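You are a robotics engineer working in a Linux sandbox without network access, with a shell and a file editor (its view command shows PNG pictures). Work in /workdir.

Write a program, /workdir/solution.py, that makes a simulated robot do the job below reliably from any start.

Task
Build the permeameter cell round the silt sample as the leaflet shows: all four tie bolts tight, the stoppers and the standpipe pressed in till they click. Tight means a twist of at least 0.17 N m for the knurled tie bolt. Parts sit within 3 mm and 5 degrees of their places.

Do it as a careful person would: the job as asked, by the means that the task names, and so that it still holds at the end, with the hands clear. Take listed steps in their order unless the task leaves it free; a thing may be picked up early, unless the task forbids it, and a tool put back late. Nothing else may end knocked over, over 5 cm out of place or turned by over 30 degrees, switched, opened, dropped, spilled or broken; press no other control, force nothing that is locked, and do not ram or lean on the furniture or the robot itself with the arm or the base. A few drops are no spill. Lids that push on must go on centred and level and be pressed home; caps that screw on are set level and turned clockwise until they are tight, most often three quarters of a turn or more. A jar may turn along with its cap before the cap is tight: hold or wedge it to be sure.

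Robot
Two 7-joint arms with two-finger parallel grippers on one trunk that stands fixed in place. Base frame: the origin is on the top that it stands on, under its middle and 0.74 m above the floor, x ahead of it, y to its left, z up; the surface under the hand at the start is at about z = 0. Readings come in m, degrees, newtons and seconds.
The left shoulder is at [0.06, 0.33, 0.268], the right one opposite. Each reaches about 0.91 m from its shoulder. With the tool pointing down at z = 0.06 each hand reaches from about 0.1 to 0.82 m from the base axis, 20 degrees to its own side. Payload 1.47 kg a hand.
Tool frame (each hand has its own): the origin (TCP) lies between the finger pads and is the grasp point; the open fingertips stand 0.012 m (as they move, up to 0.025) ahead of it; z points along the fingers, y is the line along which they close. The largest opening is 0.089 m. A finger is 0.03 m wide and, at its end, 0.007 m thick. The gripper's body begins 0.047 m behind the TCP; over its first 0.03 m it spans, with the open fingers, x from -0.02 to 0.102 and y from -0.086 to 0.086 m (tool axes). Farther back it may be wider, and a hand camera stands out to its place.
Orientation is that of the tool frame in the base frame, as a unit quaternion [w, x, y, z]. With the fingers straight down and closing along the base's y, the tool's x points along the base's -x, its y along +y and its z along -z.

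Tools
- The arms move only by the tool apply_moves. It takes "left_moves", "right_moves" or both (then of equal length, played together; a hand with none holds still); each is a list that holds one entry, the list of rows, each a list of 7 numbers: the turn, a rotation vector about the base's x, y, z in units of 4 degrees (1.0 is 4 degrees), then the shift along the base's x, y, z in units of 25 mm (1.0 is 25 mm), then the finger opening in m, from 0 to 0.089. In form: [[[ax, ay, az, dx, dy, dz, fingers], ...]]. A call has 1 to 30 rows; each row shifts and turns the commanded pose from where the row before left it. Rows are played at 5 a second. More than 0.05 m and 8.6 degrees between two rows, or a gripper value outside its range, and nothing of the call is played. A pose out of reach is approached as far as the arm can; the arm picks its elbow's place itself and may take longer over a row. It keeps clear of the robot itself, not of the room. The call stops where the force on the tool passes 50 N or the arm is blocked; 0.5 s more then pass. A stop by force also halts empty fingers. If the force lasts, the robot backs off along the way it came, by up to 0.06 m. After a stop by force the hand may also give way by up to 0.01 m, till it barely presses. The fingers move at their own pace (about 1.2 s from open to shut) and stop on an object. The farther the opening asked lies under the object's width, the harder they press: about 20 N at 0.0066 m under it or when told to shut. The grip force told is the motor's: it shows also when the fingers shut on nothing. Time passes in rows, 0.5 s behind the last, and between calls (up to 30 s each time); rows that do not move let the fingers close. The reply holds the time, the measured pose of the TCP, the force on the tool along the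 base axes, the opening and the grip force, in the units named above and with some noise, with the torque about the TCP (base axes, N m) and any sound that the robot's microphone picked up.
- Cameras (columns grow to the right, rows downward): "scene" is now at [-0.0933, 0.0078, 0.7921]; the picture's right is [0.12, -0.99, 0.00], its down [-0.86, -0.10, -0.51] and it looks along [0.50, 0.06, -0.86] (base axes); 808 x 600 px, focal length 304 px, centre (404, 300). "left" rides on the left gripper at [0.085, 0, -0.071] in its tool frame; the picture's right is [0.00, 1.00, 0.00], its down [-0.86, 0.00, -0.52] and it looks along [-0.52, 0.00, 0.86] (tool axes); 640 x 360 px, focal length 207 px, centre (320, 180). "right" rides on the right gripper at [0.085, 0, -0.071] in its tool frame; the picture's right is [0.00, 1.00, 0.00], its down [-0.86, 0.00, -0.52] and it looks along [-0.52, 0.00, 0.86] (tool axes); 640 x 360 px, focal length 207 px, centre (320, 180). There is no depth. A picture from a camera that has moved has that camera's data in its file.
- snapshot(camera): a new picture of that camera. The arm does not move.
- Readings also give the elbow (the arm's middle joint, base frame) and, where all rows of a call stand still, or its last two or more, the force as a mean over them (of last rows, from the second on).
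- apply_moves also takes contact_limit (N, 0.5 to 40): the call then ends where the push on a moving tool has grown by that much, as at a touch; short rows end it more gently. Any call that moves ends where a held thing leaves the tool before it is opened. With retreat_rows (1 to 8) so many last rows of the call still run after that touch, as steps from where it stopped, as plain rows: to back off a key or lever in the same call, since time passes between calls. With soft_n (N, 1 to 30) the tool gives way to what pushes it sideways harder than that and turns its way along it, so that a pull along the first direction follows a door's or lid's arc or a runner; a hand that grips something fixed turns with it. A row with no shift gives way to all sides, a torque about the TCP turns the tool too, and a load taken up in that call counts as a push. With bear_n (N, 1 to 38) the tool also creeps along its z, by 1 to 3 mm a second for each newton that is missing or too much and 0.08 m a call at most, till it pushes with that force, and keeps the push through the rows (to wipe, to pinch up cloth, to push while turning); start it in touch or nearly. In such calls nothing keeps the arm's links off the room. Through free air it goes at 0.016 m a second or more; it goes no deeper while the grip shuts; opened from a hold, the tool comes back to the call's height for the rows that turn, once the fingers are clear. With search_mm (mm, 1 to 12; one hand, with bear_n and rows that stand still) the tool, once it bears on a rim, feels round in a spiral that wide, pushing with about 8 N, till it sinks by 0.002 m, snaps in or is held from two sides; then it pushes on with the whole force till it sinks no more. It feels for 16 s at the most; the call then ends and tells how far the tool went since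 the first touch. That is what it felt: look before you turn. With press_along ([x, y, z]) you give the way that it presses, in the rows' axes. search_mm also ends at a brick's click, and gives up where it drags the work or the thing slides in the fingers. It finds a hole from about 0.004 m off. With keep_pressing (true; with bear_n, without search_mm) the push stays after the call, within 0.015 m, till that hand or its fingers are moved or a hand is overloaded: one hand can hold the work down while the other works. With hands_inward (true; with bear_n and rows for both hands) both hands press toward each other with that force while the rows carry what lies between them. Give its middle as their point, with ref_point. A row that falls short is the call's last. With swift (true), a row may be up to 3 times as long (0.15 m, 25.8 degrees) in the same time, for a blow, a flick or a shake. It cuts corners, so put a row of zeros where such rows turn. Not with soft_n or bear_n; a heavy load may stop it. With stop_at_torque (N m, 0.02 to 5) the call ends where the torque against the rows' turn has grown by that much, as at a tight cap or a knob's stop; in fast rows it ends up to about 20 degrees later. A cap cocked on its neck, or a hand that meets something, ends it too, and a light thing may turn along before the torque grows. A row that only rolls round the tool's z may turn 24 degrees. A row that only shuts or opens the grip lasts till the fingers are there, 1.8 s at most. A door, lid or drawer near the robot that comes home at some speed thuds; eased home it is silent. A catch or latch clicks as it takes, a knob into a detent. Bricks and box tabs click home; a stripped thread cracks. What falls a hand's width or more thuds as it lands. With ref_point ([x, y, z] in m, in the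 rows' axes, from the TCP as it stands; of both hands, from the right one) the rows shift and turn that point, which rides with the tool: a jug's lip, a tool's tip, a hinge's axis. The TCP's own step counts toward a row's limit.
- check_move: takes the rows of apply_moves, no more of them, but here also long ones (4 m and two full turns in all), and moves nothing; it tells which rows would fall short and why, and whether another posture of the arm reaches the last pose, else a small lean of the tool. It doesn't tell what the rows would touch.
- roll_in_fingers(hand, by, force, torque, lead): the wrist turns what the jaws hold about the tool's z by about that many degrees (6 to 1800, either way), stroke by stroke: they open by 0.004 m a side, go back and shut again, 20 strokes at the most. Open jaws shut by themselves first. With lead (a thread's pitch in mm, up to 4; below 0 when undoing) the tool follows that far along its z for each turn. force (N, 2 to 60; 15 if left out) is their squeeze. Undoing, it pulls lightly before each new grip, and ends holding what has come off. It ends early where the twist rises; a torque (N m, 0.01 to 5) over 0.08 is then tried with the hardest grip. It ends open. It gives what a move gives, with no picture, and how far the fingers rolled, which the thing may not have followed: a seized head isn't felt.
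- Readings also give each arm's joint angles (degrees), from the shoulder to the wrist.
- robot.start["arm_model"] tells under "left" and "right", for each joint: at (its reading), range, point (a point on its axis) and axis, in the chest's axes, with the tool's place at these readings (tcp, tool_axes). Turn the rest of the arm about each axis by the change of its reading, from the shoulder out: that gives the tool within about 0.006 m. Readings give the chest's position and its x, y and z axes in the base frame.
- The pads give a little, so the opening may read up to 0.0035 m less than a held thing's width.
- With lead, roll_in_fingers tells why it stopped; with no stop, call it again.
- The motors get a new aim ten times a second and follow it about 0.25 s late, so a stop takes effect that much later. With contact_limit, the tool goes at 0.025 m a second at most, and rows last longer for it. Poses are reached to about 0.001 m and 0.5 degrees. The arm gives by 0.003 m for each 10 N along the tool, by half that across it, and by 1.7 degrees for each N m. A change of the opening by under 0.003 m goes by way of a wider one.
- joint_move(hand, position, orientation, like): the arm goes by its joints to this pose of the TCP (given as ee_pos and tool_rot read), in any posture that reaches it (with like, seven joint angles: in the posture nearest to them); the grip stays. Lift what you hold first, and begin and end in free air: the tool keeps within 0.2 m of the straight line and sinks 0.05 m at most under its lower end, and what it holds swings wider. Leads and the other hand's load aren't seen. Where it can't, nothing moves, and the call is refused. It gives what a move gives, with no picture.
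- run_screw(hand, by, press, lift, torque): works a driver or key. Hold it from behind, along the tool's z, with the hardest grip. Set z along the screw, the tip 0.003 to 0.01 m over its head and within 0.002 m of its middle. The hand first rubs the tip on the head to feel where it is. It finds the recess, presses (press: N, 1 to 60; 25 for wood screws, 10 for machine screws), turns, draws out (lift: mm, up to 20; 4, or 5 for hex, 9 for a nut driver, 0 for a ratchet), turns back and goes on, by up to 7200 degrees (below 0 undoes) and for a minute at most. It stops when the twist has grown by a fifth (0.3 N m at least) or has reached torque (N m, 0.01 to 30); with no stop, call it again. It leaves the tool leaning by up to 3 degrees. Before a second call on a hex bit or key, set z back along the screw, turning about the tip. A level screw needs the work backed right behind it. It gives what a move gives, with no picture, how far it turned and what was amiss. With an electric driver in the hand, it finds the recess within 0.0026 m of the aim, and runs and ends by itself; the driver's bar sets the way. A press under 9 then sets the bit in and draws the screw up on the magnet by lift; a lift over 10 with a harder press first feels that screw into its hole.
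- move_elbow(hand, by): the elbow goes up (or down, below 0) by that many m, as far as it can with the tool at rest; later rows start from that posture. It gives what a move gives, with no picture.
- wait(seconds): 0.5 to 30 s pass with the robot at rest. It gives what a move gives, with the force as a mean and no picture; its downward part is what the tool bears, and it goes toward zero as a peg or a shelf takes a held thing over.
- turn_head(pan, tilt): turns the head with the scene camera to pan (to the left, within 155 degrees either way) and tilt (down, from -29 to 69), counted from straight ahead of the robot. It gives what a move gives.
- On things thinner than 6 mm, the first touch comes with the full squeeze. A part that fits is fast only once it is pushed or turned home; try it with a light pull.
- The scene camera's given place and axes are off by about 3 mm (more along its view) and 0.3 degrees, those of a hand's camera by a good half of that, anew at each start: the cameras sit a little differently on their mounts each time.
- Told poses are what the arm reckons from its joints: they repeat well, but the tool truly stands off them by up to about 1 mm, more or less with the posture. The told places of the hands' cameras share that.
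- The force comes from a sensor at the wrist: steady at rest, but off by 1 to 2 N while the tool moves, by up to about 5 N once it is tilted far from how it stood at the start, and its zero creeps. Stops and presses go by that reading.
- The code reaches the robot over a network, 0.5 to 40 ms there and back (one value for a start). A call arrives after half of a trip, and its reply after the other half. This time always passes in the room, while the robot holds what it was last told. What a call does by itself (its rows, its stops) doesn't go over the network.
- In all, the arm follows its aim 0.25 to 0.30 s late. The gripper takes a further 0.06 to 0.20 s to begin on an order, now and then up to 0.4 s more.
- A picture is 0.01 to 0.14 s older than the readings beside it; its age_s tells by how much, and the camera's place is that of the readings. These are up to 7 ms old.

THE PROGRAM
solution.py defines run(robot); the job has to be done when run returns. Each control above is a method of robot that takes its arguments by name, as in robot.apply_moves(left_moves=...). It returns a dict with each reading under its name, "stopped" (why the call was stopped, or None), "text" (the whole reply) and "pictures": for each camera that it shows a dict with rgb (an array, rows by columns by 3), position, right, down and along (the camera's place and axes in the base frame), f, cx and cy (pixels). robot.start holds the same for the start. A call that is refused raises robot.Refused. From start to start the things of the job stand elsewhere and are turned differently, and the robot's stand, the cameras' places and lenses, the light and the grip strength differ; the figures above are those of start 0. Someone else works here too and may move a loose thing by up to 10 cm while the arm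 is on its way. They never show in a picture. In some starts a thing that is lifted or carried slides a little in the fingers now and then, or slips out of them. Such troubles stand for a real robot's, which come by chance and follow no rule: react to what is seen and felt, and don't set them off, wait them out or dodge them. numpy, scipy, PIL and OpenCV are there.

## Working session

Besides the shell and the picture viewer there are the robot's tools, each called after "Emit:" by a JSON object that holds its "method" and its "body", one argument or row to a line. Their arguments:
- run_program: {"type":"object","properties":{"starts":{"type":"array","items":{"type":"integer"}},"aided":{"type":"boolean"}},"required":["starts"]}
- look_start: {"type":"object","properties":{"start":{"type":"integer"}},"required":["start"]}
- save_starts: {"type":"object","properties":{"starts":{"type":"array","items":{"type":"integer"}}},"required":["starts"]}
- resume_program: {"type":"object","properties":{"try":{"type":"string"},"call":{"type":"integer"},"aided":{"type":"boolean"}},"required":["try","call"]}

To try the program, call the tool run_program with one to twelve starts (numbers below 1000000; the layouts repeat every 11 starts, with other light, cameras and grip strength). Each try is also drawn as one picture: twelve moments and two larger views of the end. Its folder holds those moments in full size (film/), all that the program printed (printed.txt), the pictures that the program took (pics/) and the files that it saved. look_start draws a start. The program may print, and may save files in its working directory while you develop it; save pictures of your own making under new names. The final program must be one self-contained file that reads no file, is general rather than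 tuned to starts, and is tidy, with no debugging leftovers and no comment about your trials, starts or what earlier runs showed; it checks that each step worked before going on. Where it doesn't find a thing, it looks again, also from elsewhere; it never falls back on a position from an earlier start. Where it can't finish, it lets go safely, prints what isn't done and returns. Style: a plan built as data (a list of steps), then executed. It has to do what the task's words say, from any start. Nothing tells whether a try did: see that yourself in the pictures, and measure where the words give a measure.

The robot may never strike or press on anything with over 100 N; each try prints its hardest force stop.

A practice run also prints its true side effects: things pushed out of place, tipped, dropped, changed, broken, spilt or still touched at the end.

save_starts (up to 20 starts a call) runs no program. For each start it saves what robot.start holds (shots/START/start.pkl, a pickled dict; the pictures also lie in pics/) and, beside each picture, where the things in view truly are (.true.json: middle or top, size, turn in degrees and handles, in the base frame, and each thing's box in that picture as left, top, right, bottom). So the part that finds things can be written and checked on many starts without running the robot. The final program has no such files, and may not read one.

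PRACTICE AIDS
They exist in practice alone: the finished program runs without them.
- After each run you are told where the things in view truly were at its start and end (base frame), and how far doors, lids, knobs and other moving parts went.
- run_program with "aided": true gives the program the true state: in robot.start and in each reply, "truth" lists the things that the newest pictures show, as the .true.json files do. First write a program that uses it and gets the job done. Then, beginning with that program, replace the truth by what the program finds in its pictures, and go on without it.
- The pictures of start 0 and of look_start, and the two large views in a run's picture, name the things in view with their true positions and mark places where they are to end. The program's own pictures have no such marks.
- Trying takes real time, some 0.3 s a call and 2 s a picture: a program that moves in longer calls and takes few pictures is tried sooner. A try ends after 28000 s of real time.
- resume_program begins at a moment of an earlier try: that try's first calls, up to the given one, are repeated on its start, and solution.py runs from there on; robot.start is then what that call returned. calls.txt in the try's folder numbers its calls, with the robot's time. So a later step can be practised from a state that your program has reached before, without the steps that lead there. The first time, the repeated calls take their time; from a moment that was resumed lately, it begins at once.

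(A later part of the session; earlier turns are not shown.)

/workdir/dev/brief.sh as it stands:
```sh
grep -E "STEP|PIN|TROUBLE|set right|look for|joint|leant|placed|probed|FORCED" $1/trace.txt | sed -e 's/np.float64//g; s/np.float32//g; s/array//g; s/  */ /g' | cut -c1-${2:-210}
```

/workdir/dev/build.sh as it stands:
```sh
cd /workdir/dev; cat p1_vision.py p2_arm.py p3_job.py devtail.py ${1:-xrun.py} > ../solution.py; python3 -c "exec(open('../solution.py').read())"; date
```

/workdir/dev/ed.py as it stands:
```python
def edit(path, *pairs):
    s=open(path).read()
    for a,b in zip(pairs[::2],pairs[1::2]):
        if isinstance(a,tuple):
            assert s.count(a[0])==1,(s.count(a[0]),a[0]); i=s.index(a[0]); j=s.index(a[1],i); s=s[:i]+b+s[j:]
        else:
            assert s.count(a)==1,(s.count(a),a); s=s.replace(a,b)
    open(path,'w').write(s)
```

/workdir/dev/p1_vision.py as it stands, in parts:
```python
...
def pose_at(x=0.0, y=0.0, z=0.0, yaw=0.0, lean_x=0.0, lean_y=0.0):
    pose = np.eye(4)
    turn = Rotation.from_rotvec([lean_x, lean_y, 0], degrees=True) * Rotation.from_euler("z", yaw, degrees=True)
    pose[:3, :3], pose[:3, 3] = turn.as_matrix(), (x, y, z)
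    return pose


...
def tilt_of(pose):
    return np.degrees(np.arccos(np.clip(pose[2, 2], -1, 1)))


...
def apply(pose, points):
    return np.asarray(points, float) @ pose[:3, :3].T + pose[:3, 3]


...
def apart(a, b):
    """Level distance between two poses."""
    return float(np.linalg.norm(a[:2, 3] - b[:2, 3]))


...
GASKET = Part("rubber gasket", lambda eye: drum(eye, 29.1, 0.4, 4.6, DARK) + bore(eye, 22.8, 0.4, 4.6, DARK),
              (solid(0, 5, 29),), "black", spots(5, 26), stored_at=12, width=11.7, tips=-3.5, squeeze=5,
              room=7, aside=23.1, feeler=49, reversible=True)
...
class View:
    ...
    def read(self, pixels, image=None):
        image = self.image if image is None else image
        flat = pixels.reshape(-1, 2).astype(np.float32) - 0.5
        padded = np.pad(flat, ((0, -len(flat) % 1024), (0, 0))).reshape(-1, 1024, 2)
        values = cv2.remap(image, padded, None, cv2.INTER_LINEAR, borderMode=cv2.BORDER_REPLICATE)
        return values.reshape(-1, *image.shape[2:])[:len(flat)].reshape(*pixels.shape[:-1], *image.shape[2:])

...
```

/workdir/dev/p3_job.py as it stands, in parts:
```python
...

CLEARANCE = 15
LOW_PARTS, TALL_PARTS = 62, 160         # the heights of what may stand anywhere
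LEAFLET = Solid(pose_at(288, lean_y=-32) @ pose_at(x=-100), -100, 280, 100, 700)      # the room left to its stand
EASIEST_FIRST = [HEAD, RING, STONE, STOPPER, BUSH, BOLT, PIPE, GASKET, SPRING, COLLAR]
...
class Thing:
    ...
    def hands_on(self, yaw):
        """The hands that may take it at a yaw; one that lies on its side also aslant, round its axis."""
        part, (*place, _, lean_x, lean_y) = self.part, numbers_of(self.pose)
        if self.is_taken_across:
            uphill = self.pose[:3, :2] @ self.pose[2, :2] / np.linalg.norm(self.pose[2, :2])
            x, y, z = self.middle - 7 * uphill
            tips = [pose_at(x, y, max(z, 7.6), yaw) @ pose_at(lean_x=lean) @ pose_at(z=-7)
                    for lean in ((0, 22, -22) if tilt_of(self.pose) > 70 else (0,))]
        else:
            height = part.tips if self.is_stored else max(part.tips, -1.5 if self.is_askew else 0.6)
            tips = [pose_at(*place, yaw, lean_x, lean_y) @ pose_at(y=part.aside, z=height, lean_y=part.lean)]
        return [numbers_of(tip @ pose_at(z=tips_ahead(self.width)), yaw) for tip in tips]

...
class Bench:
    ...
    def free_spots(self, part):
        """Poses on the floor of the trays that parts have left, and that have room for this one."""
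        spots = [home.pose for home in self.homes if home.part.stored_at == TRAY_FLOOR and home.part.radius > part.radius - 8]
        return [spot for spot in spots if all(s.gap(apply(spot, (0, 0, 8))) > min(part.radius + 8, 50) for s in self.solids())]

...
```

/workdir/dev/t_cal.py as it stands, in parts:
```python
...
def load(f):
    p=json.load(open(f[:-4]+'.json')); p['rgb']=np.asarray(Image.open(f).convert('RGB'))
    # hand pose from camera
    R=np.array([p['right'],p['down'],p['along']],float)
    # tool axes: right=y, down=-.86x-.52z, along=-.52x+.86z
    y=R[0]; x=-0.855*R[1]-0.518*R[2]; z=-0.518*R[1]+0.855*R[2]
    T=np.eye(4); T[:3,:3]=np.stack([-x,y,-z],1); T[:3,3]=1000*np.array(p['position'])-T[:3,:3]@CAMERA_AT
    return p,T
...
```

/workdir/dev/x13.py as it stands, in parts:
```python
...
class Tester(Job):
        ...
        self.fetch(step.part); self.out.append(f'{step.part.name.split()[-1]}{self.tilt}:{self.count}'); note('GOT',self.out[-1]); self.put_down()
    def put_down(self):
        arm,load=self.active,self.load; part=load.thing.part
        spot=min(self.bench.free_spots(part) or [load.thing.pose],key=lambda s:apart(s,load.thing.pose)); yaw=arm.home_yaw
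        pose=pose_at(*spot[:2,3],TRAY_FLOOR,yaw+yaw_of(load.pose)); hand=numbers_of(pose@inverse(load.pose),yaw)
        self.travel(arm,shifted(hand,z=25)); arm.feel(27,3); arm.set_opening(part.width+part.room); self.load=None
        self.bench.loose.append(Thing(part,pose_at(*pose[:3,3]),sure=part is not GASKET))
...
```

```bash
cd /workdir/dev; cat p2_arm.py; cd ../runs/035_start3036; tail -62 trace.txt | sed -e 's/np.float64//g; s/array//g; s/  */ /g' | cut -c1-260 | head -40
```

```text
# ---------------------------------------------------------------- the arms

WIDE_OPEN = 89.0
CAMERA_AT, CAMERA_ALONG = np.array([-85.0, 0, 71]), np.array([0.518, 0, -0.855])     # in the hand's frame
WRIST_AT = (0, 0, 250)
EASY_REACH = (330, 620)         # how far out from its shoulder an arm works at ease
SHOULDER_IN = 45                # turned outward, a shoulder would swing its bulge ahead into the leaflet


def tips_ahead(opening):
    """How far the fingertips stand ahead of the TCP."""
    return np.sqrt(55 ** 2 - (opening / 2 - 9) ** 2) - 30


def hand_shell(opening):
    """Points on the undersides and flanks of the fingers, the gripper, its camera and the wrist."""
    tip, pad = -tips_ahead(opening), opening / 2
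    knuckle = 52 + 0.39 * opening
    levels = [(tip, 15, pad, pad + 7), (tip + 10, 15, pad, pad + 13), (tip + 38, 15, pad, pad + 20),
              (tip + 54, 18, pad, pad + 35), (55, 20, 0, knuckle), (47, 24, 0, 52), (100, 32, 0, 52),
              (165, 45, 0, 45), (220, 60, 0, 60)]
    points = [(x, sign * y, z) for z, half, inner, outer in levels for sign in (1, -1)
              for x in np.linspace(-half, half, 7) for y in np.linspace(inner, outer, 2 + int((outer - inner) / 8))]
    return np.array(points + [(x, y, 60) for x in range(-110, -20, 10) for y in (-18, -6, 6, 18)])


def fingers(opening):
    """The fingers as solids that hide things from the hand's camera."""
    tip = -tips_ahead(opening)
    return [solid(tip + low, 60, 16, thick / 2 + 0.6, y=sign * (opening + thick) / 2)
            for sign in (1, -1) for low, thick in ((-1, 7), (9, 14), (40, 36))] + [solid(45, 80, 26, 55)]


def shifted(numbers, x=0.0, y=0.0, z=0.0):
    return numbers + [x, y, z, 0, 0, 0]


def at_least(numbers, z):
    """The same place, raised to a height if it is under that."""
    return shifted(numbers, z=max(0.0, z - numbers[2]))


class Arm:
    """One arm: its commanded pose as six numbers, its latest readings and its camera."""

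    def __init__(self, robot, side):
        self.robot, self.side, self.reply = robot, side, robot.start
        self.mount, self.opening, self.clicked = np.zeros(6), WIDE_OPEN, False
        self.model, self.first_pose = robot.start["arm_model"][side], self.pose
        self.pivots = 1000 * np.add(self.model["point"], robot.start["chest position"])
        yaw = yaw_of(self.pose)
        self.mid_wrist = yaw - self.wrist_angle
        self.home_yaw = self.mid_wrist + wrap(180 - self.mid_wrist)     # camera on the far side
        self.aim = numbers_of(self.pose, yaw)

    def reading(self, name):
        return np.array(self.reply[f"{self.side}_{name}"], float)

    @property
    def pose(self):
        pose = pose_at(*1000 * self.reading("ee_pos"))
        pose[:3, :3] = Rotation.from_quat(np.roll(self.reading("tool_rot"), -1)).as_matrix() * [-1, 1, -1]
        return pose

    @property
    def width(self):
        return 1000 * float(self.reading("gripper_width"))

    @property
    def wrist_angle(self):
        """The last joint's angle, counted like the hand's yaw."""
        return self.reading("joint angles")[-1] * self.model["axis"][-1][2]

    @property
    def is_wound(self):
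        """Whether the elbow, which wanders as the arm works, has swung too far to a side."""
        shoulder, forearm = self.reading("joint angles")[[0, 4]]
        return not SHOULDER_IN - 25 < shoulder < SHOULDER_IN + 55 or abs(forearm) > 50

    def strain(self, hand):
        """The level step that would bring the wrist of a hand within easy reach."""
        out = (apply(pose_at(*hand), WRIST_AT) - self.pivots[0])[:2]
        return out * (np.clip(np.linalg.norm(out), *EASY_REACH) / np.linalg.norm(out) - 1)

    def pose_with(self, angles):
        """The hand's pose at some joint angles."""
        turns = Rotation.from_rotvec((angles - self.model["at"])[:, None] * self.model["axis"], degrees=True).as_matrix()
        pose = self.first_pose.copy()
        for turn, pivot in zip(turns[::-1], self.pivots[::-1]):
            pose[:3] = turn @ pose[:3]
            pose[:3, 3] += pivot - turn @ pivot
        return pose

    def posture_for(self, hand):
        """The joint angles that put the hand at a place, with the elbow up and the shoulder turned inward."""
        goal, sign, limits = pose_at(*hand), self.model["axis"][0][2], np.transpose(self.model["range"])
        inward = sign * bearing(hand, *self.pivots[0, :2])
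        shoulder = max(inward, SHOULDER_IN)
        wish = np.clip([shoulder, 0, inward - shoulder, 115, 0, 65, inward - sign * (hand[3] - self.home_yaw)], *limits)

        def misses_by(angles):
            off = (self.pose_with(angles) - goal)[:3] * [300, 300, 300, 1]
            return np.r_[off.ravel(), (angles - wish) / [5, 10, 10, 10, 10, 10, 10]]

        return least_squares(misses_by, wish, bounds=limits).x

    def leap(self, hand):
        """Goes by the joints to a place, so that the elbow starts afresh."""
        tool = Rotation.from_matrix(pose_at(*hand)[:3, :3] * [-1, 1, -1])
        with suppress(self.robot.Refused):      # rows will take it there instead
            self.reply = self.robot.joint_move(hand=self.side, position=(hand[:3] / 1000).tolist(),
                                               orientation=np.roll(tool.as_quat(), 1).tolist(),
                                               like=self.posture_for(hand).tolist())
            self.take_stock()
            if self.reply["stopped"]:
                raise Trouble(f"the {self.side} hand did not arrive ({self.reply['stopped']})")

    def rows_to(self, goal, pace=40.0):
        change = goal - self.aim
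        lean = np.hypot(*change[4:])
        only_rolls = np.hypot(*change[:2]) + lean < 1e-6 and abs(change[2]) < 2
        turns = abs(change[3]) / 23.5 if only_rolls else (abs(change[3]) + lean) / 8
        count = int(np.ceil(max(1, np.linalg.norm(change[:3]) / pace, turns)))
        way = [pose_at(*(self.aim + change * k / count)) for k in range(count + 1)]
        self.aim = np.array(goal, float)
        return [[*Rotation.from_matrix(b[:3, :3] @ a[:3, :3].T).as_rotvec(degrees=True) / 4,
                 *(b[:3, 3] - a[:3, 3]) / 25, self.opening / 1000] for a, b in zip(way, way[1:])]

    def rows_at_rest(self, count=1, opening=None):
        self.opening = self.opening if opening is None else float(np.clip(opening, 0, WIDE_OPEN))
        return count * [[0, 0, 0, 0, 0, 0, self.opening / 1000]]

    def play(self, rows, **options):
        """Plays rows; returns why they were stopped, if they were."""
        rows = np.array(rows, float).tolist()
        for first in range(0, len(rows), 30):
            self.reply = self.robot.apply_moves(**{f"{self.side}_moves": [rows[first:first + 30]]}, **options)
            self.clicked |= any(sound in str(self.reply.get("heard")) for sound in ("snap", "click"))
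            if self.reply["stopped"]:
                break
        return self.reply["stopped"]

    def take_stock(self, trust=1.0):
        """Brings the commanded pose up to date with the measured one; returns how far they differed."""
        off = numbers_of(self.pose, self.mid_wrist + self.wrist_angle) - self.aim
        self.aim += off * np.where(abs(off) > 1.2, 1.0, np.array([1, 1, 1, 1, 0.3, 0.3]) * trust)
        self.mid_wrist = self.aim[3] - self.wrist_angle
        return np.linalg.norm(off[:3])

    def move(self, *goals, pace=40.0, still=0, opening=None):
        """Goes through free air by way of the goals; a new opening is taken on after the first."""
        rows = self.rows_to(goals[0], pace) + self.rows_at_rest(len(goals) > 1, opening)
        for goal in goals[1:-1]:
            rows += self.rows_to(goal, pace)
        if len(goals) > 1:
            rows += self.rows_at_rest(len(goals) > 2) + self.rows_to(goals[-1], pace)
        stopped = self.play(rows + self.rows_at_rest(still))
        if self.take_stock(1.0 if stopped else 0.4) > 12 or stopped:
            raise Trouble(f"the {self.side} hand did not arrive ({stopped or 'out of reach'})")

    def align(self, goal, point):
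        """Goes to the goal, and corrects till a point of the hand's frame stands where the goal puts it."""
        wanted = apply(pose_at(*goal), point)
        self.move(goal)
        for _ in range(2):
            miss = (wanted - apply(self.pose, point))[:2]
            if np.linalg.norm(miss) > 0.55:
                self.move(shifted(self.aim, *0.65 * miss))      # short moves overshoot

    def feel(self, down, limit):
        """Goes down so far, or till something pushes back; returns whether something did."""
        stopped = self.play(self.rows_to(shifted(self.aim, z=-down), 5.0), contact_limit=limit)
        if stopped:
            self.take_stock()
        return bool(stopped)

    def bear(self, force, **options):
        """Pushes along the fingers with a force."""
        self.play(self.rows_at_rest(4), bear_n=force, **options)
        self.take_stock()

    def set_opening(self, opening):
        self.play(self.rows_at_rest(1, opening))

    def view(self):
        picture = self.robot.snapshot(camera=self.side)["pictures"][self.side]
        return View(picture, self.mount, [f.moved(self.pose) for f in fingers(self.width)])
469 t1002 r apply 15 [556.5, -115.2, 102.8, 180.3, 0.1, 0.3] F [-0.4, 0.4, -0.3] Tz 0.02 w 29.6 g 0.0 
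470 snap right pic 132
471 t1006 r apply 15 [551.2, -110.4, 102.9, 255.2, -0.4, 0.1] F [-0.6, 0.3, -0.4] Tz 0.02 w 29.6 g 0.1 
472 snap right pic 133
 # pinned rubber gasket [(np.float32(0.86), ([ 549.92, -115.57, 21.6 ]), 46), (np.float32(0.66), ([ 546.63, -116.04, 18.95]), 30), (np.float32(0.53), ([ 549.73, -117.5 , 22.63]), 42)]
 # levelled [np.float32(0.3960371), np.float32(0.85961205)] 12 [ 551.63 -115.05 23.34] 45.76875390882891
473 t1016 r apply 30 [548.6, -116.1, 112.0, 113.3, -12.2, 41.0] F [-0.3, 0.2, 0.1] Tz 0.08 w 20.8 g 0.2 right hand out of reach, approached as far as the arm can: row 28 (row
474 t1018 r apply 3 [547.7, -115.9, 108.4, 113.4, -12.3, 41.1] F [-0.1, 0.7, 0.0] Tz 0.13 w 20.8 g 0.0 
475 t1018 r apply 1 [547.3, -117.6, 97.8, 112.9, -12.0, 41.9] F [-0.1, 0.4, -0.4] Tz 0.09 w 20.8 g 0.1 right hand out of reach, approached as far as the arm can: row 1 (row 
 # TROUBLE the right hand did not arrive (out of reach)
476 t1020 r apply 4 [547.3, -117.5, 98.2, 112.9, -12.0, 41.9] F [-0.1, 0.3, -0.1] Tz 0.09 w 20.8 g 0.0 
477 t1021 r apply 2 [546.0, -118.5, 118.3, 112.9, -12.0, 41.9] F [-0.3, 0.2, 0.0] Tz 0.07 w 20.8 g 0.1 
 # STEP get rubber gasket
478 t1025 r apply 14 [552.9, -120.0, 102.6, 104.8, -0.1, 0.4] F [-0.3, 0.4, -0.2] Tz 0.02 w 20.8 g 0.1 
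479 snap right pic 134
480 t1028 r apply 15 [556.1, -115.2, 103.0, 180.2, -0.3, -0.0] F [-0.4, 0.3, -0.1] Tz 0.02 w 20.8 g 0.0 
481 snap right pic 135
482 t1032 r apply 15 [551.8, -109.9, 102.8, 255.0, -0.2, -0.1] F [-0.4, 0.4, -0.2] Tz 0.02 w 20.8 g 0.1 
483 snap right pic 136
 # pinned rubber gasket [(np.float32(0.84), ([ 550.11, -115.7 , 21.45]), 46), (np.float32(0.6), ([ 546.91, -116.06, 19.14]), 26), (np.float32(0.53), ([ 545.38, -117.49, 13.61]), 26)]
 # levelled [np.float32(0.43815556), np.float32(0.8355414)] 12 [ 551.82 -115.19 23.19] 45.68627260004455
484 t1037 r apply 4 [551.1, -110.5, 244.6, 255.0, -0.0, -0.2] F [-0.6, 0.5, -0.4] Tz 0.02 w 20.8 g 0.1 
485 t1045 r apply 30 [549.6, -102.7, 114.0, 103.5, -10.5, 35.3] F [-0.4, 0.3, -0.3] Tz 0.08 w 29.6 g 0.1 
486 t1046 r apply 10 [547.9, -101.6, 113.0, 84.4, -12.0, 39.7] F [-0.3, 0.6, 0.2] Tz 0.11 w 29.6 g 0.1 right hand out of reach, approached as far as the arm can: row 4 (row 
487 t1047 r apply 1 [545.4, -104.8, 101.0, 83.7, -11.9, 41.2] F [-0.3, 0.4, 0.1] Tz 0.09 w 29.6 g 0.0 right hand out of reach, approached as far as the arm can: row 1 (row 
 # TROUBLE the right hand did not arrive (out of reach)
488 t1048 r apply 4 [545.5, -104.8, 101.0, 83.7, -11.9, 41.2] F [-0.1, 0.3, 0.1] Tz 0.09 w 29.6 g 0.1 
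489 t1049 r apply 2 [543.4, -105.4, 120.7, 83.7, -11.8, 41.1] F [-0.1, 0.4, 0.0] Tz 0.09 w 29.6 g 0.1 
 # STEP get rubber gasket
490 t1051 r apply 16 [547.4, -106.3, 113.0, 86.4, -10.5, 36.1] F [-0.2, 0.5, 0.1] Tz 0.1 w 29.6 g 0.0 right hand out of reach, approached as far as the arm can: row 4 (row 
 # TROUBLE the right hand did not arrive (out of reach)
491 t1052 r apply 4 [547.4, -106.1, 113.3, 86.4, -10.6, 36.2] F [-0.3, 0.3, 0.0] Tz 0.08 w 29.6 g 0.1 
492 t1053 r apply 2 [547.2, -106.1, 132.6, 86.5, -10.6, 36.2] F [-0.2, 0.4, -0.1] Tz 0.09 w 29.6 g 0.0 
 # STEP get rubber gasket
493 t1055 r apply 15 [549.0, -106.1, 128.6, 87.0, -10.4, 35.5] F [-0.3, 0.4, 0.0] Tz 0.08 w 29.6 g 0.1 right hand out of reach, approached as far as the arm can: row 3 (row 
 # TROUBLE the right hand did not arrive (out of reach)
494 t1056 r apply 4 [548.9, -106.2, 128.3, 87.0, -10.5, 35.5] F [-0.3, 0.5, 0.0] Tz 0.09 w 29.6 g 0.0 
495 t1057 r apply 2 [548.6, -106.2, 148.1, 87.1, -10.6, 35.5] F [-0.3, 0.4, 0.0] Tz 0.08 w 29.6 g 0.1 
 # STEP get rubber gasket
496 t1059 r apply 15 [549.6, -106.2, 139.5, 87.5, -10.5, 34.8] F [-0.4, 0.3, -0.3] Tz 0.08 w 29.6 g 0.1 right hand out of reach, approached as far as the arm can: row 3 (row 
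```

```bash
cd /workdir/dev; diff p3_v32.py p3_job.py; diff p1_v32.py p1_vision.py; grep -n "^GASKET\|^SPRING\|^STONE\|^RING\|^COLLAR\|^HEAD" -A2 p1_vision.py | cut -c1-200; grep -n "^class Part" -A50 p1_vision.py
```

```text
40a41,50
>     def is_taken_across(self):
>         """Whether a hand takes it by its level diameter as it lies, instead of leaning as it does."""
>         return self.part is not HEAD and tilt_of(self.pose) > (55 if self.part is GASKET else 3)
> 
>     @property
>     def width(self):
>         """Its width between the fingers."""
>         return self.part.width + 2 * self.part.aside * self.is_taken_across
> 
>     @property
44,51c54,55
<             return self.part.width + self.part.room + 6
<         return self.part.width + (self.part.room if self.is_plain else 7)
< 
<     def wall_at(self, yaw):
<         """The point of a gasket's wall that a hand at a yaw can take."""
<         side, normal = apply(pose_at(yaw=yaw), (0, 1, 0)), self.pose[:3, 2]
<         outward = side * normal[2] - [0, 0, side @ normal]
<         return self.middle + self.part.aside * outward / max(np.linalg.norm(outward), 1e-6)
---
>             return self.width + (9 if len(self.failed) % 2 else 18)
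>         return self.width + (self.part.room if self.is_plain else 7)
54,57c58
<         """The hands that may take it at a yaw.
< 
<         A round part that is askew is taken by its level diameter, one that lies on its side also aslant, round its axis.
<         """
---
>         """The hands that may take it at a yaw; one that lies on its side also aslant, round its axis."""
59,62c60
<         if self.is_askew and part is GASKET:
<             x, y, z = self.wall_at(yaw)
<             tips = [pose_at(x, y, max(z - 7, 0.6), yaw)]
<         elif self.is_askew and part is not HEAD:
---
>         if self.is_taken_across:
64c62,63
<             tips = [pose_at(*self.middle - 7 * uphill, yaw) @ pose_at(lean_x=lean) @ pose_at(z=-7)
---
>             x, y, z = self.middle - 7 * uphill
>             tips = [pose_at(x, y, max(z, 7.6), yaw) @ pose_at(lean_x=lean) @ pose_at(z=-7)
67c66
<             height = part.tips if self.is_stored else max(part.tips, 0.6)
---
>             height = part.tips if self.is_stored else max(part.tips, -1.5 if self.is_askew else 0.6)
69c68
<         return [numbers_of(tip @ pose_at(z=tips_ahead(part.width)), yaw) for tip in tips]
---
>         return [numbers_of(tip @ pose_at(z=tips_ahead(self.width)), yaw) for tip in tips]
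72,75c71,72
<         """A measure of how poor a hold that hand would get: skew or aslant on a round part, low on a gasket."""
<         if self.is_askew and self.part is GASKET:
<             return (self.middle[2] + self.part.aside * np.linalg.norm(self.pose[:2, 2]) - self.wall_at(hand[3])[2]) ** 2 / 2
<         if self.is_askew and self.part is not HEAD:
---
>         """A measure of how poor a hold that hand would get: skew or aslant on a round part."""
>         if self.is_taken_across:
127a125,140
>     @property
>     def plate(self):
>         """The uppermost plate of the cell."""
>         return self.built(HEAD) or self.cell[0]
> 
>     def sight_cell(self, view, blocks=()):
>         """Takes the pose of the cell's plate from a view; returns whether it shows about where it was."""
>         plate = self.plate
>         blocks = [*blocks, *bodies(self.cell[self.cell.index(plate) + 1:])]
>         spread = (2, 2, 0.05, 1 if plate.part is HEAD else 0.4, 0, 0)
>         found = fit([view], plate.part, plate.pose, spread, blocks, (4.0, 3.0, 2.0, 1.5))
>         note("cell", plate.part.name, numbers_of(found.pose)[:4], numbers_of(inverse(plate.pose) @ found.pose)[:4], round(found.match, 2), round(found.seen, 2))
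>         if found.match > 0.55:
>             self.shift_cell(plate, pose_at(*found.pose[:2, 3], plate.pose[2, 3], yaw_of(found.pose)))
>         return found.match > 0.55
> 
185c198
<         return np.sum(np.maximum(0.0, 10 - gaps) ** 2 + 150 * (gaps < 1))
---
>         return np.sum(np.maximum(0.0, 10 - gaps) ** 2 + 150 * (gaps < 1)) + 20 * min(0.0, shell[:, 2].min()) ** 2
256c269
<         fits = abs(self.arm.width - self.thing.part.width) < (9 if self.thing.is_askew else 2.5)
---
>         fits = abs(self.arm.width - self.thing.width) < (9 if self.thing.is_askew else 2.5)
438,446c451,454
<         """Takes the pose of the top plate of the cell from a view; where it is gone, looks for it."""
<         plate = self.bench.built(HEAD) or self.bench.cell[0]
<         held = self.load.thing.part.body(arm.pose @ self.load.pose)
<         blocks = held + bodies(self.bench.cell[self.bench.cell.index(plate) + 1:])
<         spread = (2, 2, 0.05, 1 if plate.part is HEAD else 0.4, 0, 0)
<         found = fit([view], plate.part, plate.pose, spread, blocks, (4.0, 3.0, 2.0, 1.5))
<         note("cell", plate.part.name, numbers_of(found.pose)[:4], numbers_of(inverse(plate.pose) @ found.pose)[:4], round(found.match, 2), round(found.seen, 2))
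<         if found.match > 0.55:
<             return self.bench.shift_cell(plate, pose_at(*found.pose[:2, 3], plate.pose[2, 3], yaw_of(found.pose)))
---
>         """Takes the pose of the cell from a view past the load; where it is gone, looks for it."""
>         plate = self.bench.plate
>         if self.bench.sight_cell(view, self.load.thing.part.body(arm.pose @ self.load.pose)):
>             return
517c525
<         gripped = max(s.top for s in thing.body) + tips_ahead(part.width) - grasp[2]
---
>         gripped = max(s.top for s in thing.body) + tips_ahead(thing.width) - grasp[2]
520,521c528,529
<         short = self.reach_round(arm, grasp, part.width)
<         if short > (9 if thing.is_askew else max(min(6, gripped - 2), gripped - 12)):
---
>         short = self.reach_round(arm, grasp, thing.width)
>         if short > (15 if thing.is_askew else max(min(6, gripped - 2), gripped - 12)):
523c531
<         arm.set_opening(part.width - part.squeeze)
---
>         arm.set_opening(thing.width - part.squeeze)
557c565
<         arm.play(arm.rows_at_rest(6, thing.opening))
---
>         arm.play(arm.rows_at_rest(6, thing.width + 18))
636c644
<         self.load.arm.set_opening(step.part.width + step.part.room)
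---
>         self.load.arm.set_opening(self.load.thing.width + step.part.room)
858,859c866,869
<         hand = hand_at(self.best_yaw(arm, hand_at, top.part.feeler, self.yaws(arm), top))
<         self.travel(arm, shifted(hand, z=70), top.part.feeler)
---
>         yaw = self.best_yaw(arm, hand_at, top.part.feeler, self.yaws(arm), top)
>         self.travel(arm, shifted(hand_at(yaw), z=70), top.part.feeler)
>         self.bench.sight_cell(arm.view())
>         arm.move(shifted(hand_at(yaw), z=70))
284:STONE = Part("porous stone", lambda eye: drum(eye, 22, 0.4, 12.3, WARM), (solid(0, 13, 22),),
285-             "stone", spots(13, 8, 17), width=44, tips=2.5, squeeze=5, feeler=30, reversible=True)
286:GASKET = Part("rubber gasket", lambda eye: drum(eye, 29.1, 0.4, 4.6, DARK) + bore(eye, 22.8, 0.4, 4.6, DARK),
287-              (solid(0, 5, 29),), "black", spots(5, 26), stored_at=12, width=11.7, tips=-3.5, squeeze=5,
288-              room=7, aside=23.1, feeler=49, reversible=True)
289:RING = Part("sample ring", ring_outline, (solid(0, 56, 27),), "silt", spots(52, 6, 14), width=53.9, tips=26,
290-            feeler=46, anywhere=ring_anywhere, reversible=True)
291:SPRING = Part("cell spring", lambda eye: drum(eye, 16.7, 0.5, 33.3, LIGHT), (solid(0, 34, 17),),
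292-              width=34.1, tips=8, squeeze=4, feeler=25, anywhere=lambda eye: drum(eye, 16.7, 0.5, 33.3, ROUGH),
293-              reversible=True)
294:COLLAR = Part("cell collar", collar_outline, (solid(0, 44, 29),), width=58, tips=16, feeler=48,
295-              anywhere=lambda eye: collar_outline(eye, ANY), reversible=True)
296:HEAD = Part("head plate", head_outline, (solid(4, 14.5, 58, 46), solid(14, 27, 31, 11), solid(27, 36, 31, 7)),
297-            width=22, tips=17.5)
298-BUSH = Part("bolt bush", lambda eye: drum(eye, 9.5, 6, 13, LIGHT) + [arc((0, 0, 12.3), 3.2, DARK)],
212:class Part:
213-    name: str
214-    outline: Callable       # eye in the part's frame -> outline samples
215-    solids: tuple
216-    colour: str = None      # the class of colour that its face shows ...
217-    face: np.ndarray = None  # ... at these points
218-    stored_at: float = TRAY_FLOOR  # height of its origin in the tray
219-    width: float = 0.0      # between the fingers
220-    tips: float = 0.0       # height of the fingertips over its origin in a grip
221-    squeeze: float = 7.0    # how far under the width the fingers are told to shut
222-    room: float = 12.0      # how far over the width they open round it
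223-    aside: float = 0.0      # how far off its axis the part is taken
224-    lean: float = 0.0       # how far the hand leans as it takes it
225-    feeler: float = 4.0     # the opening at which the fingertips meet its top
226-    anywhere: Callable = None   # its outline in any posture and on any ground, where that is another
227-    reversible: bool = False    # whether it is the same upside down
228-
229-    @property
230-    def height(self):
231-        return max(s.high for s in self.solids)
232-
233-    @property
234-    def radius(self):
235-        return max(np.hypot(s.half_x, s.half_y or 0) for s in self.solids)
236-
237-    @property
238-    def astray(self):
239-        """The part as it shows out of its place."""
240-        return replace(self, outline=self.anywhere, colour=None) if self.anywhere else self
241-
242-    def middle(self, pose):
243-        return apply(pose, (0, 0, self.height / 2))
244-
245-    def resting(self, tilt, toward):
246-        """Its pose when it leans so far toward a bearing, with its middle over the origin and its foot on that level."""
247-        height = self.radius * np.sin(np.radians(tilt)) + self.height / 2 * np.cos(np.radians(tilt))
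248-        return pose_at(z=height, yaw=toward) @ pose_at(lean_y=tilt) @ pose_at(z=-self.height / 2)
249-
250-    def samples(self, eye):
251-        if self.reversible and eye[2] < self.height / 2:
252-            over = pose_at(z=self.height, lean_x=180)
253-            samples = self.samples(apply(over, eye))
254-            return np.hstack([apply(over, samples[:, :3]), samples[:, 3:6] @ over[:3, :3], samples[:, 6:]])
255-        return np.vstack(self.outline(eye))
256-
257-    def body(self, pose):
258-        return [s.moved(pose) for s in self.solids]
259-
260-
261-def base_outline(eye):
262-    return [edge for x, y in CORNERS for edge in drum(eye, 8.7, 20.5, 32.7, WARM, x, y)]
```

```bash
cd /workdir/dev; cp p3_job.py p3_v35.py; grep -n "def pose_at" -A12 p1_vision.py; grep -n "def numbers_of" -A10 p1_vision.py; grep -n "lean=" p1_vision.py | cut -c1-160; sh ../dev/brief.sh ../runs/035_start3029 200 | tail -30
```

```text
33:def pose_at(x=0.0, y=0.0, z=0.0, yaw=0.0, lean_x=0.0, lean_y=0.0):
34-    pose = np.eye(4)
35-    turn = Rotation.from_rotvec([lean_x, lean_y, 0], degrees=True) * Rotation.from_euler("z", yaw, degrees=True)
36-    pose[:3, :3], pose[:3, 3] = turn.as_matrix(), (x, y, z)
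37-    return pose
38-
39-
40-def numbers_of(pose, near_yaw=0.0):
41-    """The six arguments of pose_at for a pose, with the yaw nearest to near_yaw."""
42-    axis = np.cross([0, 0, 1], pose[:3, 2])
43-    lean = axis / max(np.linalg.norm(axis), 1e-12) * tilt_of(pose)
44-    flat = Rotation.from_rotvec(-lean, degrees=True).as_matrix() @ pose[:3, :3]
45-    yaw = np.degrees(np.arctan2(flat[1, 0], flat[0, 0]))
40:def numbers_of(pose, near_yaw=0.0):
41-    """The six arguments of pose_at for a pose, with the yaw nearest to near_yaw."""
42-    axis = np.cross([0, 0, 1], pose[:3, 2])
43-    lean = axis / max(np.linalg.norm(axis), 1e-12) * tilt_of(pose)
44-    flat = Rotation.from_rotvec(-lean, degrees=True).as_matrix() @ pose[:3, :3]
45-    yaw = np.degrees(np.arctan2(flat[1, 0], flat[0, 0]))
46-    return np.array([*pose[:3, 3], near_yaw + wrap(yaw - near_yaw), *lean[:2]])
47-
48-
49-def tilt_of(pose):
50-    return np.degrees(np.arccos(np.clip(pose[2, 2], -1, 1)))
302:            "black", spots(148, 4, 9), width=24.9, tips=133, lean=12)
378 t816 l joint {'position': [0.31665385006701025, 0.12246615212125914, 0.245], 'orientation': [0.0, 0.7933533402912352, -0.6087614290087207, -0.0], 'like': [44.50490525541742, -28.232346312890858, -
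386 t832 l joint {'position': [0.32308787597103616, 0.13068963501602468, 0.245], 'orientation': [0.0, 0.7933533402912352, -0.6087614290087207, -0.0], 'like': [44.35371896017273, -28.305862298142102, -
394 t849 l joint {'position': [0.43544701051393625, 0.2572116868835297, 0.245], 'orientation': [0.0, 0.7933533402912352, -0.6087614290087207, -0.0], 'like': [43.43175235881814, -20.04545336472186, -29
 # look for cell spring [ 470. -354.26] [((0.48), ([ 588.65, -346.32, 14.76]), 88), ((0.43), ([ 593.39, -345.27, 18.29]), 24), ((0.42), ([ 595.54, -350.1 , 17.11]), 8), ((0.42), ([ 590.93, -352.12, 16
402 t875 r joint {'position': [0.56, -0.1442640046050467, 0.245], 'orientation': [0.0, 1.0, 6.123233995736766e-17, 0.0], 'like': [43.62764529063022, 12.738851248863785, -25.80827074786422, 99.69690537
 # look for cell spring [ 470. -184.26] [((0.57), ([405.92, -78.43, 34.01]), 51), ((0.54), ([403.98, -77.29, 31.94]), 35), ((0.53), ([406.46, -78.05, 31.58]), 89), ((0.53), ([406.13, -77.28, 34.01]), 
428 t939 r joint {'position': [0.48, -0.4042640046050467, 0.33], 'orientation': [0.0, 1.0, 6.123233995736766e-17, 0.0], 'like': [43.48848985341607, -15.692822361046108, -46.5863923354033, 110.82359129
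430 t943 l joint {'position': [0.56, -0.004264004605046722, 0.245], 'orientation': [0.0, 1.0, -6.123233995736766e-17, -0.0], 'like': [42.77102038592395, 26.1276292699087, -12.022815540695245, 79.84318
 # look for cell spring [470. 35.74] [((0.7), ([404.87, -73.6 , 29.18]), 64), ((0.65), ([405.28, -74.31, 29.75]), 56), ((0.61), ([405.28, -74.15, 29.16]), 86), ((0.58), ([405.3 , -74.37, 29.66]), 57)]
438 t962 l joint {'position': [0.48, 0.2557359953949533, 0.33], 'orientation': [0.0, 1.0, -6.123233995736766e-17, -0.0], 'like': [44.76016453061558, -12.150060569603575, -31.034138752073854, 111.07725
440 t967 r joint {'position': [0.3036659519541463, -0.10755359167517514, 0.245], 'orientation': [0.0, 0.7933533402912352, -0.6087614290087207, 0.0], 'like': [44.78774080013717, -28.199664184997616, -2
454 t997 r joint {'position': [0.48, -0.4042640046050467, 0.33], 'orientation': [0.0, 1.0, 6.123233995736766e-17, 0.0], 'like': [43.48848985341607, -15.692822361046108, -46.5863923354033, 110.82359129
456 t1000 l joint {'position': [0.31537546706491626, 0.12089432825548528, 0.245], 'orientation': [0.0, 0.7933533402912352, -0.6087614290087207, -0.0], 'like': [44.533933263885466, -28.220317900860273,
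464 t1015 l joint {'position': [0.48, 0.2557359953949533, 0.33], 'orientation': [0.0, 1.0, -6.123233995736766e-17, -0.0], 'like': [44.76016453061558, -12.150060569603575, -31.034138752073854, 111.0772
466 t1018 r joint {'position': [0.64, -0.3142640046050467, 0.245], 'orientation': [0.0, 1.0, 6.123233995736766e-17, 0.0], 'like': [35.6198081114909, 26.945362412374557, -43.98490799784251, 86.11954894
 # look for cell spring [ 600. -354.26] [((0.66), ([ 594.73, -349.02, 21.38]), 34), ((0.65), ([ 593.48, -346.93, 14.55]), 50), ((0.63), ([ 593.23, -347.21, 14.51]), 67), ((0.63), ([ 590.46, -349.71, 1
474 t1038 r joint {'position': [0.6564596112852612, -0.35197618027370514, 0.245], 'orientation': [0.0, 0.7933533402912352, -0.6087614290087207, 0.0], 'like': [31.364062860317606, 31.817382119162556, -
480 t1047 r joint {'position': [0.6564596112852612, -0.34106121843663867, 0.245], 'orientation': [0.0, 0.7933533402912352, 0.6087614290087207, 0.0], 'like': [31.991454973793743, 31.42788821825144, -45
484 t1056 r joint {'position': [0.48, -0.4042640046050467, 0.33], 'orientation': [0.0, 1.0, 6.123233995736766e-17, 0.0], 'like': [43.48848985341607, -15.692822361046108, -46.5863923354033, 110.8235912
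486 t1059 l joint {'position': [0.64, 0.1657359953949533, 0.245], 'orientation': [0.0, 1.0, -6.123233995736766e-17, -0.0], 'like': [38.018989746826094, 28.908310464349636, -30.363739574968307, 79.0807
 # look for cell spring [600. 205.74] [((0.53), ([492.06, 95.35, 14.68]), 54), ((0.44), ([581.85, 208.47, 23.59]), 27), ((0.43), ([484.81, 97.74, 21.54]), 56), ((0.43), ([585.1 , 203.42, 21. ]), 36)]
500 t1096 l joint {'position': [0.5112417749826762, 0.26724487020784665, 0.245], 'orientation': [0.0, 0.7933533402912352, -0.6087614290087207, -0.0], 'like': [45.056202636992325, -4.0080696493026595, 
 # look for cell spring [ 470. -464.26] [((0.48), ([ 591.42, -351.76, 21.27]), 37), ((0.47), ([ 588.86, -350.87, 18.11]), 53), ((0.45), ([ 592.91, -352.53, 18.97]), 43), ((0.44), ([ 594.1 , -354.9 , 2
 # look for cell spring [470. 315.74] [((0.39), ([437.46, 262.37, 19.64]), 83), ((0.37), ([311. , 144.74, 24.13]), 68), ((0.37), ([314. , 162.74, 24.13]), 68), ((0.36), ([347. , 282.74, 24.13]), 68)]
528 t1168 l joint {'position': [0.32336034038342465, 0.1310499783426548, 0.245], 'orientation': [0.0, 0.7933533402912352, -0.6087614290087207, -0.0], 'like': [44.34710957393012, -28.309479138224592, -
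536 t1184 l joint {'position': [0.33342849830014176, 0.14513837975020522, 0.245], 'orientation': [0.0, 0.7933533402912352, -0.6087614290087207, -0.0], 'like': [44.0885645687598, -28.47551867370879, -8
544 t1200 l joint {'position': [0.33346232760482925, 0.14227851447642006, 0.245], 'orientation': [0.0, 0.7933533402912352, -0.6087614290087207, -0.0], 'like': [44.14370200801588, -28.0982080703084, -8
 # TROUBLE no cell spring is to be seen
 # STEP withdraw
554 t1218 l joint {'position': [0.48, 0.2557359953949533, 0.33], 'orientation': [0.0, 1.0, -6.123233995736766e-17, -0.0], 'like': [44.76016453061558, -12.150060569603575, -31.034138752073854, 111.0772
```

```bash
cd /workdir/dev; python3 - <<'E'
from ed import edit
edit('p3_job.py',
"""            tips = [pose_at(*place, yaw, lean_x, lean_y) @ pose_at(y=part.aside, z=height, lean_y=part.lean)]
""",
"""            place = apply(pose_at(*place, yaw, lean_x, lean_y), (0, part.aside, height))
            share = MOST_LEAN / max(MOST_LEAN, tilt_of(self.pose))
            tips = [pose_at(*place, yaw, share * lean_x, share * lean_y) @ pose_at(lean_y=part.lean)]
""",
"""CLEARANCE = 15
""",
"""CLEARANCE = 15
MOST_LEAN = 24                          # how far a hand follows the lean of a part
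""")
E
sed -i 's/    def put_down(self):/    def put_down(self):\n        pass/' x13.py; sed -i '/^        pass$/d' x13.py
python3 - <<'E'
# harness: put parts down at own home where there is one, so that spots stay free
s=open('/workdir/dev/x13.py').read()
s=s.replace("spot=min(self.bench.free_spots(part) or [load.thing.pose],key=lambda s:apart(s,load.thing.pose))","own=[h.pose for h in self.bench.homes if h.part is part and part is not GASKET]; spot=min(own and [p for p in own if all(apart(p,t.pose)>25 for t in self.bench.loose)] or self.bench.free_spots(part) or [load.thing.pose],key=lambda s:apart(s,load.thing.pose))")
open('/workdir/dev/x13.py','w').write(s)
E
sh build.sh x13.py
```

```text
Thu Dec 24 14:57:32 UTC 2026
```

Emit:
{"method": "run_program", "body": {
  "starts": [3036,3032],
  "aided": true
}}

```text
start 3036: the program ran to its end; ended at 511 s after 239 calls; force stops 0; side effects: none; picture: runs/036_start3036/film.png
truly, at the start (base frame, m): permeameter base middle [0.477, -0.078, 0.017], turned 107.0 degrees; porous stone middle [0.592, -0.291, 0.011], turned 85.0 degrees; rubber gasket middle [0.514, -0.285, 0.015], turned 85.0 degrees; sample ring middle [0.433, -0.278, 0.032], turned 85.0 degrees; porous stone middle [0.584, -0.395, 0.011], turned 85.0 degrees; rubber gasket middle [0.506, -0.389, 0.015], turned 85.0 degrees; cell spring middle [0.424, -0.382, 0.021], turned 85.0 degrees; cell collar middle [0.351, -0.324, 0.026], turned 85.0 degrees; cell head plate middle [0.583, 0.177, 0.023], turned 90.0 degrees; bolt bush middle [0.493, 0.096, 0.013], turned 90.0 degrees; bolt bush middle [0.493, 0.15, 0.013], turned 90.0 degrees; bolt bush middle [0.493, 0.204, 0.013], turned 90.0 degrees; bolt bush middle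 [0.493, 0.258, 0.013], turned 90.0 degrees; knurled tie bolt middle [0.359, 0.097, 0.078], turned 90.0 degrees; knurled tie bolt middle [0.359, 0.151, 0.078], turned 90.0 degrees; knurled tie bolt middle [0.359, 0.205, 0.078], turned 90.0 degrees
truly, at the end (base frame, m): permeameter base middle [0.477, -0.078, 0.017], turned 107.0 degrees; porous stone middle [0.479, -0.089, 0.028], turned 18.0 degrees; rubber gasket middle [0.548, -0.149, 0.016], turned 122.0 degrees; sample ring middle [0.433, -0.278, 0.032], turned 85.0 degrees; porous stone middle [0.584, -0.395, 0.011], turned 85.0 degrees; rubber gasket middle [0.506, -0.389, 0.015], turned 85.0 degrees; cell spring middle [0.424, -0.382, 0.021], turned 85.0 degrees; cell collar middle [0.351, -0.324, 0.026], turned 85.0 degrees; cell head plate middle [0.583, 0.177, 0.023], turned 90.0 degrees; bolt bush middle [0.493, 0.096, 0.013], turned 90.0 degrees; bolt bush middle [0.493, 0.15, 0.013], turned 90.0 degrees; bolt bush middle [0.493, 0.204, 0.013], turned 90.0 degrees; bolt bush middle [0.493, 0.258, 0.013], turned 90.0 degrees; knurled tie bolt middle [0.359, 0.097, 0.078], turned 90.0 degrees; knurled tie bolt middle [0.359, 0.151, 0.078], turned 90.0 degrees; knurled tie bolt middle [0.359, 0.205, 0.078], turned 90.0 degrees
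gasket(40, 20):0 1 of 7 rubber gasket (28, 15)

start 3032: the program ran to its end; ended at 879 s after 414 calls; force stops 0; side effects: none; picture: runs/036_start3032/film.png
truly, at the start (base frame, m): permeameter base middle [0.428, -0.027, 0.017], turned 72.0 degrees; porous stone middle [0.588, -0.284, 0.011], turned 86.0 degrees; rubber gasket middle [0.51, -0.278, 0.015], turned 86.0 degrees; sample ring middle [0.428, -0.273, 0.032], turned 86.0 degrees; porous stone middle [0.581, -0.387, 0.011], turned 86.0 degrees; rubber gasket middle [0.503, -0.382, 0.015], turned 86.0 degrees; cell spring middle [0.421, -0.376, 0.021], turned 86.0 degrees; cell collar middle [0.347, -0.319, 0.026], turned 86.0 degrees; cell head plate middle [0.571, 0.245, 0.023], turned 86.0 degrees; bolt bush middle [0.475, 0.171, 0.013], turned 86.0 degrees; bolt bush middle [0.479, 0.225, 0.013], turned 86.0 degrees; bolt bush middle [0.483, 0.278, 0.013], turned 86.0 degrees; bolt bush middle [0.487, 0.332, 0.013], turned 86.0 degrees; knurled tie bolt middle [0.341, 0.181, 0.078], turned 86.0 degrees; knurled tie bolt middle [0.345, 0.235, 0.078], turned 86.0 degrees; knurled tie bolt middle [0.35, 0.289, 0.078], turned 86.0 degrees
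truly, at the end (base frame, m): permeameter base middle [0.428, -0.027, 0.017], turned 72.0 degrees; porous stone middle [0.424, -0.036, 0.028], turned 139.0 degrees; rubber gasket middle [0.588, -0.283, 0.007], turned 78.0 degrees; sample ring middle [0.428, -0.273, 0.032], turned 86.0 degrees; porous stone middle [0.581, -0.387, 0.011], turned 86.0 degrees; rubber gasket middle [0.503, -0.382, 0.015], turned 86.0 degrees; cell spring middle [0.422, -0.376, 0.021], turned 45.0 degrees; cell collar middle [0.347, -0.319, 0.026], turned 86.0 degrees; cell head plate middle [0.571, 0.245, 0.023], turned 86.0 degrees; bolt bush middle [0.475, 0.171, 0.013], turned 86.0 degrees; bolt bush middle [0.479, 0.225, 0.013], turned 86.0 degrees; bolt bush middle [0.483, 0.278, 0.013], turned 86.0 degrees; bolt bush middle [0.487, 0.332, 0.013], turned 86.0 degrees; knurled tie bolt middle [0.341, 0.181, 0.078], turned 86.0 degrees; knurled tie bolt middle [0.345, 0.235, 0.078], turned 86.0 degrees; knurled tie bolt middle [0.35, 0.289, 0.078], turned 86.0 degrees
gasket(37, 19):0 gasket(34, 17):0 spring(88, 16):0 spring(0, 38):0 spring(28, 23):0 gasket(29, 16):1 gasket(29, 16):0 7 of 7  (29, 16)
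```

```bash
cd /workdir/runs/036_start3036; n=$(grep -n "FORCED DROP" trace.txt | tail -1 | cut -d: -f1); tail -n +$n trace.txt | sed -e 's/np.float64//g; s/np.float32//g; s/array//g; s/  */ /g' | grep -v snap | cut -c1-170 | grep -E "TROUBLE|contact_limit|levelled|taken|set right" | head -50; ls pics | tail -3
```

```text
 # levelled [(0.58709216), (0.89815253)] 12 [ 559.31 -133.16 17.2 ] 28.216521061848336
136 t309 r apply 5 {'contact_limit': 4} [550.3, -145.8, 48.6, 120.1, 3.5, 23.4] F [2.0, 0.1, 1.5] Tz 0.03 w 30.0 g 0.5 stopped in row 5 (right hand): the force on the too
 # TROUBLE the fingers did not get the rubber gasket
 # levelled [(0.60035735), (0.8539743)] 12 [ 553.44 -144.99 17.37] 28.313565210576417
150 t337 r apply 7 {'contact_limit': 4} [555.7, -171.5, 36.2, 172.6, 12.2, 20.7] F [0.6, -0.7, 0.4] Tz 0.05 w 20.8 g 0.2 stopped in row 7 (right hand): the force on the t
 # TROUBLE the fingers did not get the rubber gasket
 # levelled [(0.58965284), (0.89959127)] 12 [ 551.82 -146.95 17.65] 28.077093248169188
167 t371 r apply 5 {'contact_limit': 4} [535.7, -155.4, 49.3, 97.2, 13.8, 19.5] F [-0.6, -0.4, 1.4] Tz 0.04 w 29.3 g 0.1 stopped in row 5 (right hand): the force on the t
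 # TROUBLE the fingers did not get the rubber gasket
 # levelled [(0.61459154), (0.8990219)] 12 [ 553.56 -147.83 16.89] 27.20403174829148
182 t398 r apply 7 {'contact_limit': 4} [578.9, -139.7, 38.2, 299.9, 14.2, 19.4] F [0.7, 0.4, -0.1] Tz 0.04 w 20.4 g 0.0 stopped in row 7 (right hand): the force on the t
 # TROUBLE the fingers did not get the rubber gasket
 # levelled [(0.6147978), (0.90259266)] 12 [ 553.9 -147.13 17.11] 27.400919970655437
199 t434 r apply 7 {'contact_limit': 4} [552.6, -173.1, 38.7, 165.1, 13.5, 20.1] F [0.2, -0.3, 0.3] Tz 0.03 w 29.3 g 0.1 stopped in row 7 (right hand): the force on the t
 # TROUBLE the fingers did not get the rubber gasket
 # levelled [(0.58567196), (0.8901842)] 12 [ 552.83 -147.73 17.02] 26.696428186477448
215 t464 r apply 7 {'contact_limit': 4} [579.3, -138.9, 37.1, 299.9, 14.0, 19.6] F [1.2, 1.0, 0.3] Tz 0.01 w 20.4 g 0.1 stopped in row 7 (right hand): the force on the to
 # TROUBLE the fingers did not get the rubber gasket
 # levelled [(0.57550585), (0.89354986)] 12 [ 552.45 -146.3 17.28] 28.013346352070172
231 t500 r apply 5 {'contact_limit': 4} [537.9, -154.4, 49.7, 97.4, 13.4, 20.0] F [-0.8, -0.2, 1.1] Tz 0.04 w 29.6 g 0.0 stopped in row 5 (right hand): the force on the t
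 # TROUBLE the fingers did not get the rubber gasket
262_right.png
265_right.json
265_right.png
```

```bash
cd /workdir/runs/036_start3036; grep -n "" trace.txt | sed -e 's/np.float64//g; s/np.float32//g; s/array//g; s/  */ /g' | awk '/^[0-9]+:13[0-9] |^[0-9]+:14[6-9] |^[0-9]+:15[0-3] /' | cut -c1-230; ls pics/*right.png | tail -40 | tr '\n' ' '; ls film
```

```text
184:130 t295 r apply 16 [560.3, -127.5, 97.3, 255.0, -0.2, 0.0] F [-0.1, 0.5, 0.1] Tz 0.02 w 25.6 g 0.1 
185:131 snap right pic 40
188:132 t305 r apply 27 [547.9, -144.4, 98.1, 120.1, 3.4, 23.6] F [-0.1, 0.2, 0.2] Tz 0.04 w 29.6 g 0.1 
189:133 t306 r apply 1 [548.1, -146.6, 63.2, 120.0, 3.5, 23.7] F [-0.3, 0.4, 0.3] Tz 0.05 w 29.6 g 0.0 
190:134 t307 r apply 1 [548.2, -145.4, 63.6, 120.1, 3.4, 23.6] F [-0.2, 0.4, 0.1] Tz 0.05 w 29.6 g 0.1 
191:135 t307 r apply 1 [548.4, -145.6, 63.8, 120.1, 3.4, 23.6] F [-0.2, 0.3, 0.2] Tz 0.05 w 29.6 g 0.0 
192:136 t309 r apply 5 {'contact_limit': 4} [550.3, -145.8, 48.6, 120.1, 3.5, 23.4] F [2.0, 0.1, 1.5] Tz 0.03 w 30.0 g 0.5 stopped in row 5 (right hand): the force on the tool changed by as muc
193:137 t310 r apply 1 [549.6, -146.0, 49.1, 120.2, 3.5, 23.4] F [3.9, 1.3, 0.9] Tz 0.02 w 30.4 g 1.8 
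194:138 t311 r apply 1 [549.9, -148.0, 49.7, 119.9, 3.6, 23.7] F [3.2, -1.2, 1.3] Tz 0.0 w 6.8 g 0.7 
195:139 t313 r apply 1 [549.9, -148.4, 49.8, 119.7, 3.5, 23.7] F [-0.8, -0.4, 1.5] Tz 0.05 w 20.8 g 0.1 
204:146 t326 r apply 16 [560.1, -127.1, 96.3, 255.1, -0.2, -0.3] F [-0.1, 0.4, 0.0] Tz 0.03 w 20.8 g 0.0 
205:147 snap right pic 43
208:148 t334 r apply 21 [554.9, -171.3, 84.9, 172.6, 12.2, 20.7] F [-0.4, 0.4, 0.0] Tz 0.03 w 20.8 g 0.1 
209:149 t335 r apply 1 [555.2, -170.6, 64.0, 172.6, 12.2, 20.7] F [-0.1, 0.3, 0.1] Tz 0.03 w 20.8 g 0.1 
210:150 t337 r apply 7 {'contact_limit': 4} [555.7, -171.5, 36.2, 172.6, 12.2, 20.7] F [0.6, -0.7, 0.4] Tz 0.05 w 20.8 g 0.2 stopped in row 7 (right hand): the force on the tool changed by as muc
211:151 t338 r apply 1 [555.6, -171.3, 36.3, 172.6, 12.2, 20.7] F [0.3, -0.8, 0.4] Tz 0.06 w 20.4 g 0.0 
212:152 t339 r apply 1 [555.6, -171.2, 37.3, 172.6, 12.2, 20.7] F [-0.3, 0.1, 0.0] Tz 0.01 w 7.2 g 0.0 
213:153 t340 r apply 1 [555.8, -171.6, 37.5, 172.6, 12.1, 20.6] F [0.7, -1.3, 0.4] Tz 0.04 w 29.3 g 0.0 
pics/083_right.png pics/085_right.png pics/088_right.png pics/091_right.png pics/093_right.png pics/095_right.png pics/109_right.png pics/112_right.png pics/114_right.png pics/117_right.png pics/123_right.png pics/130_right.png pics/132_right.png pics/135_right.png pics/137_right.png pics/142_right.png pics/148_right.png pics/150_right.png pics/152_right.png pics/156_right.png pics/158_right.png pics/160_right.png pics/173_right.png pics/176_right.png pics/178_right.png pics/189_right.png pics/191_right.png pics/193_right.png pics/207_right.png pics/209_right.png pics/212_right.png pics/225_right.png pics/227_right.png pics/229_right.png pics/242_right.png pics/244_right.png pics/246_right.png pics/260_right.png pics/262_right.png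 pics/265_right.png 00_0s.png
01_25s.png
02_45s.png
03_67s.png
04_95s.png
05_123s.png
06_176s.png
07_224s.png
08_262s.png
09_340s.png
10_411s.png
11_511s.png
```

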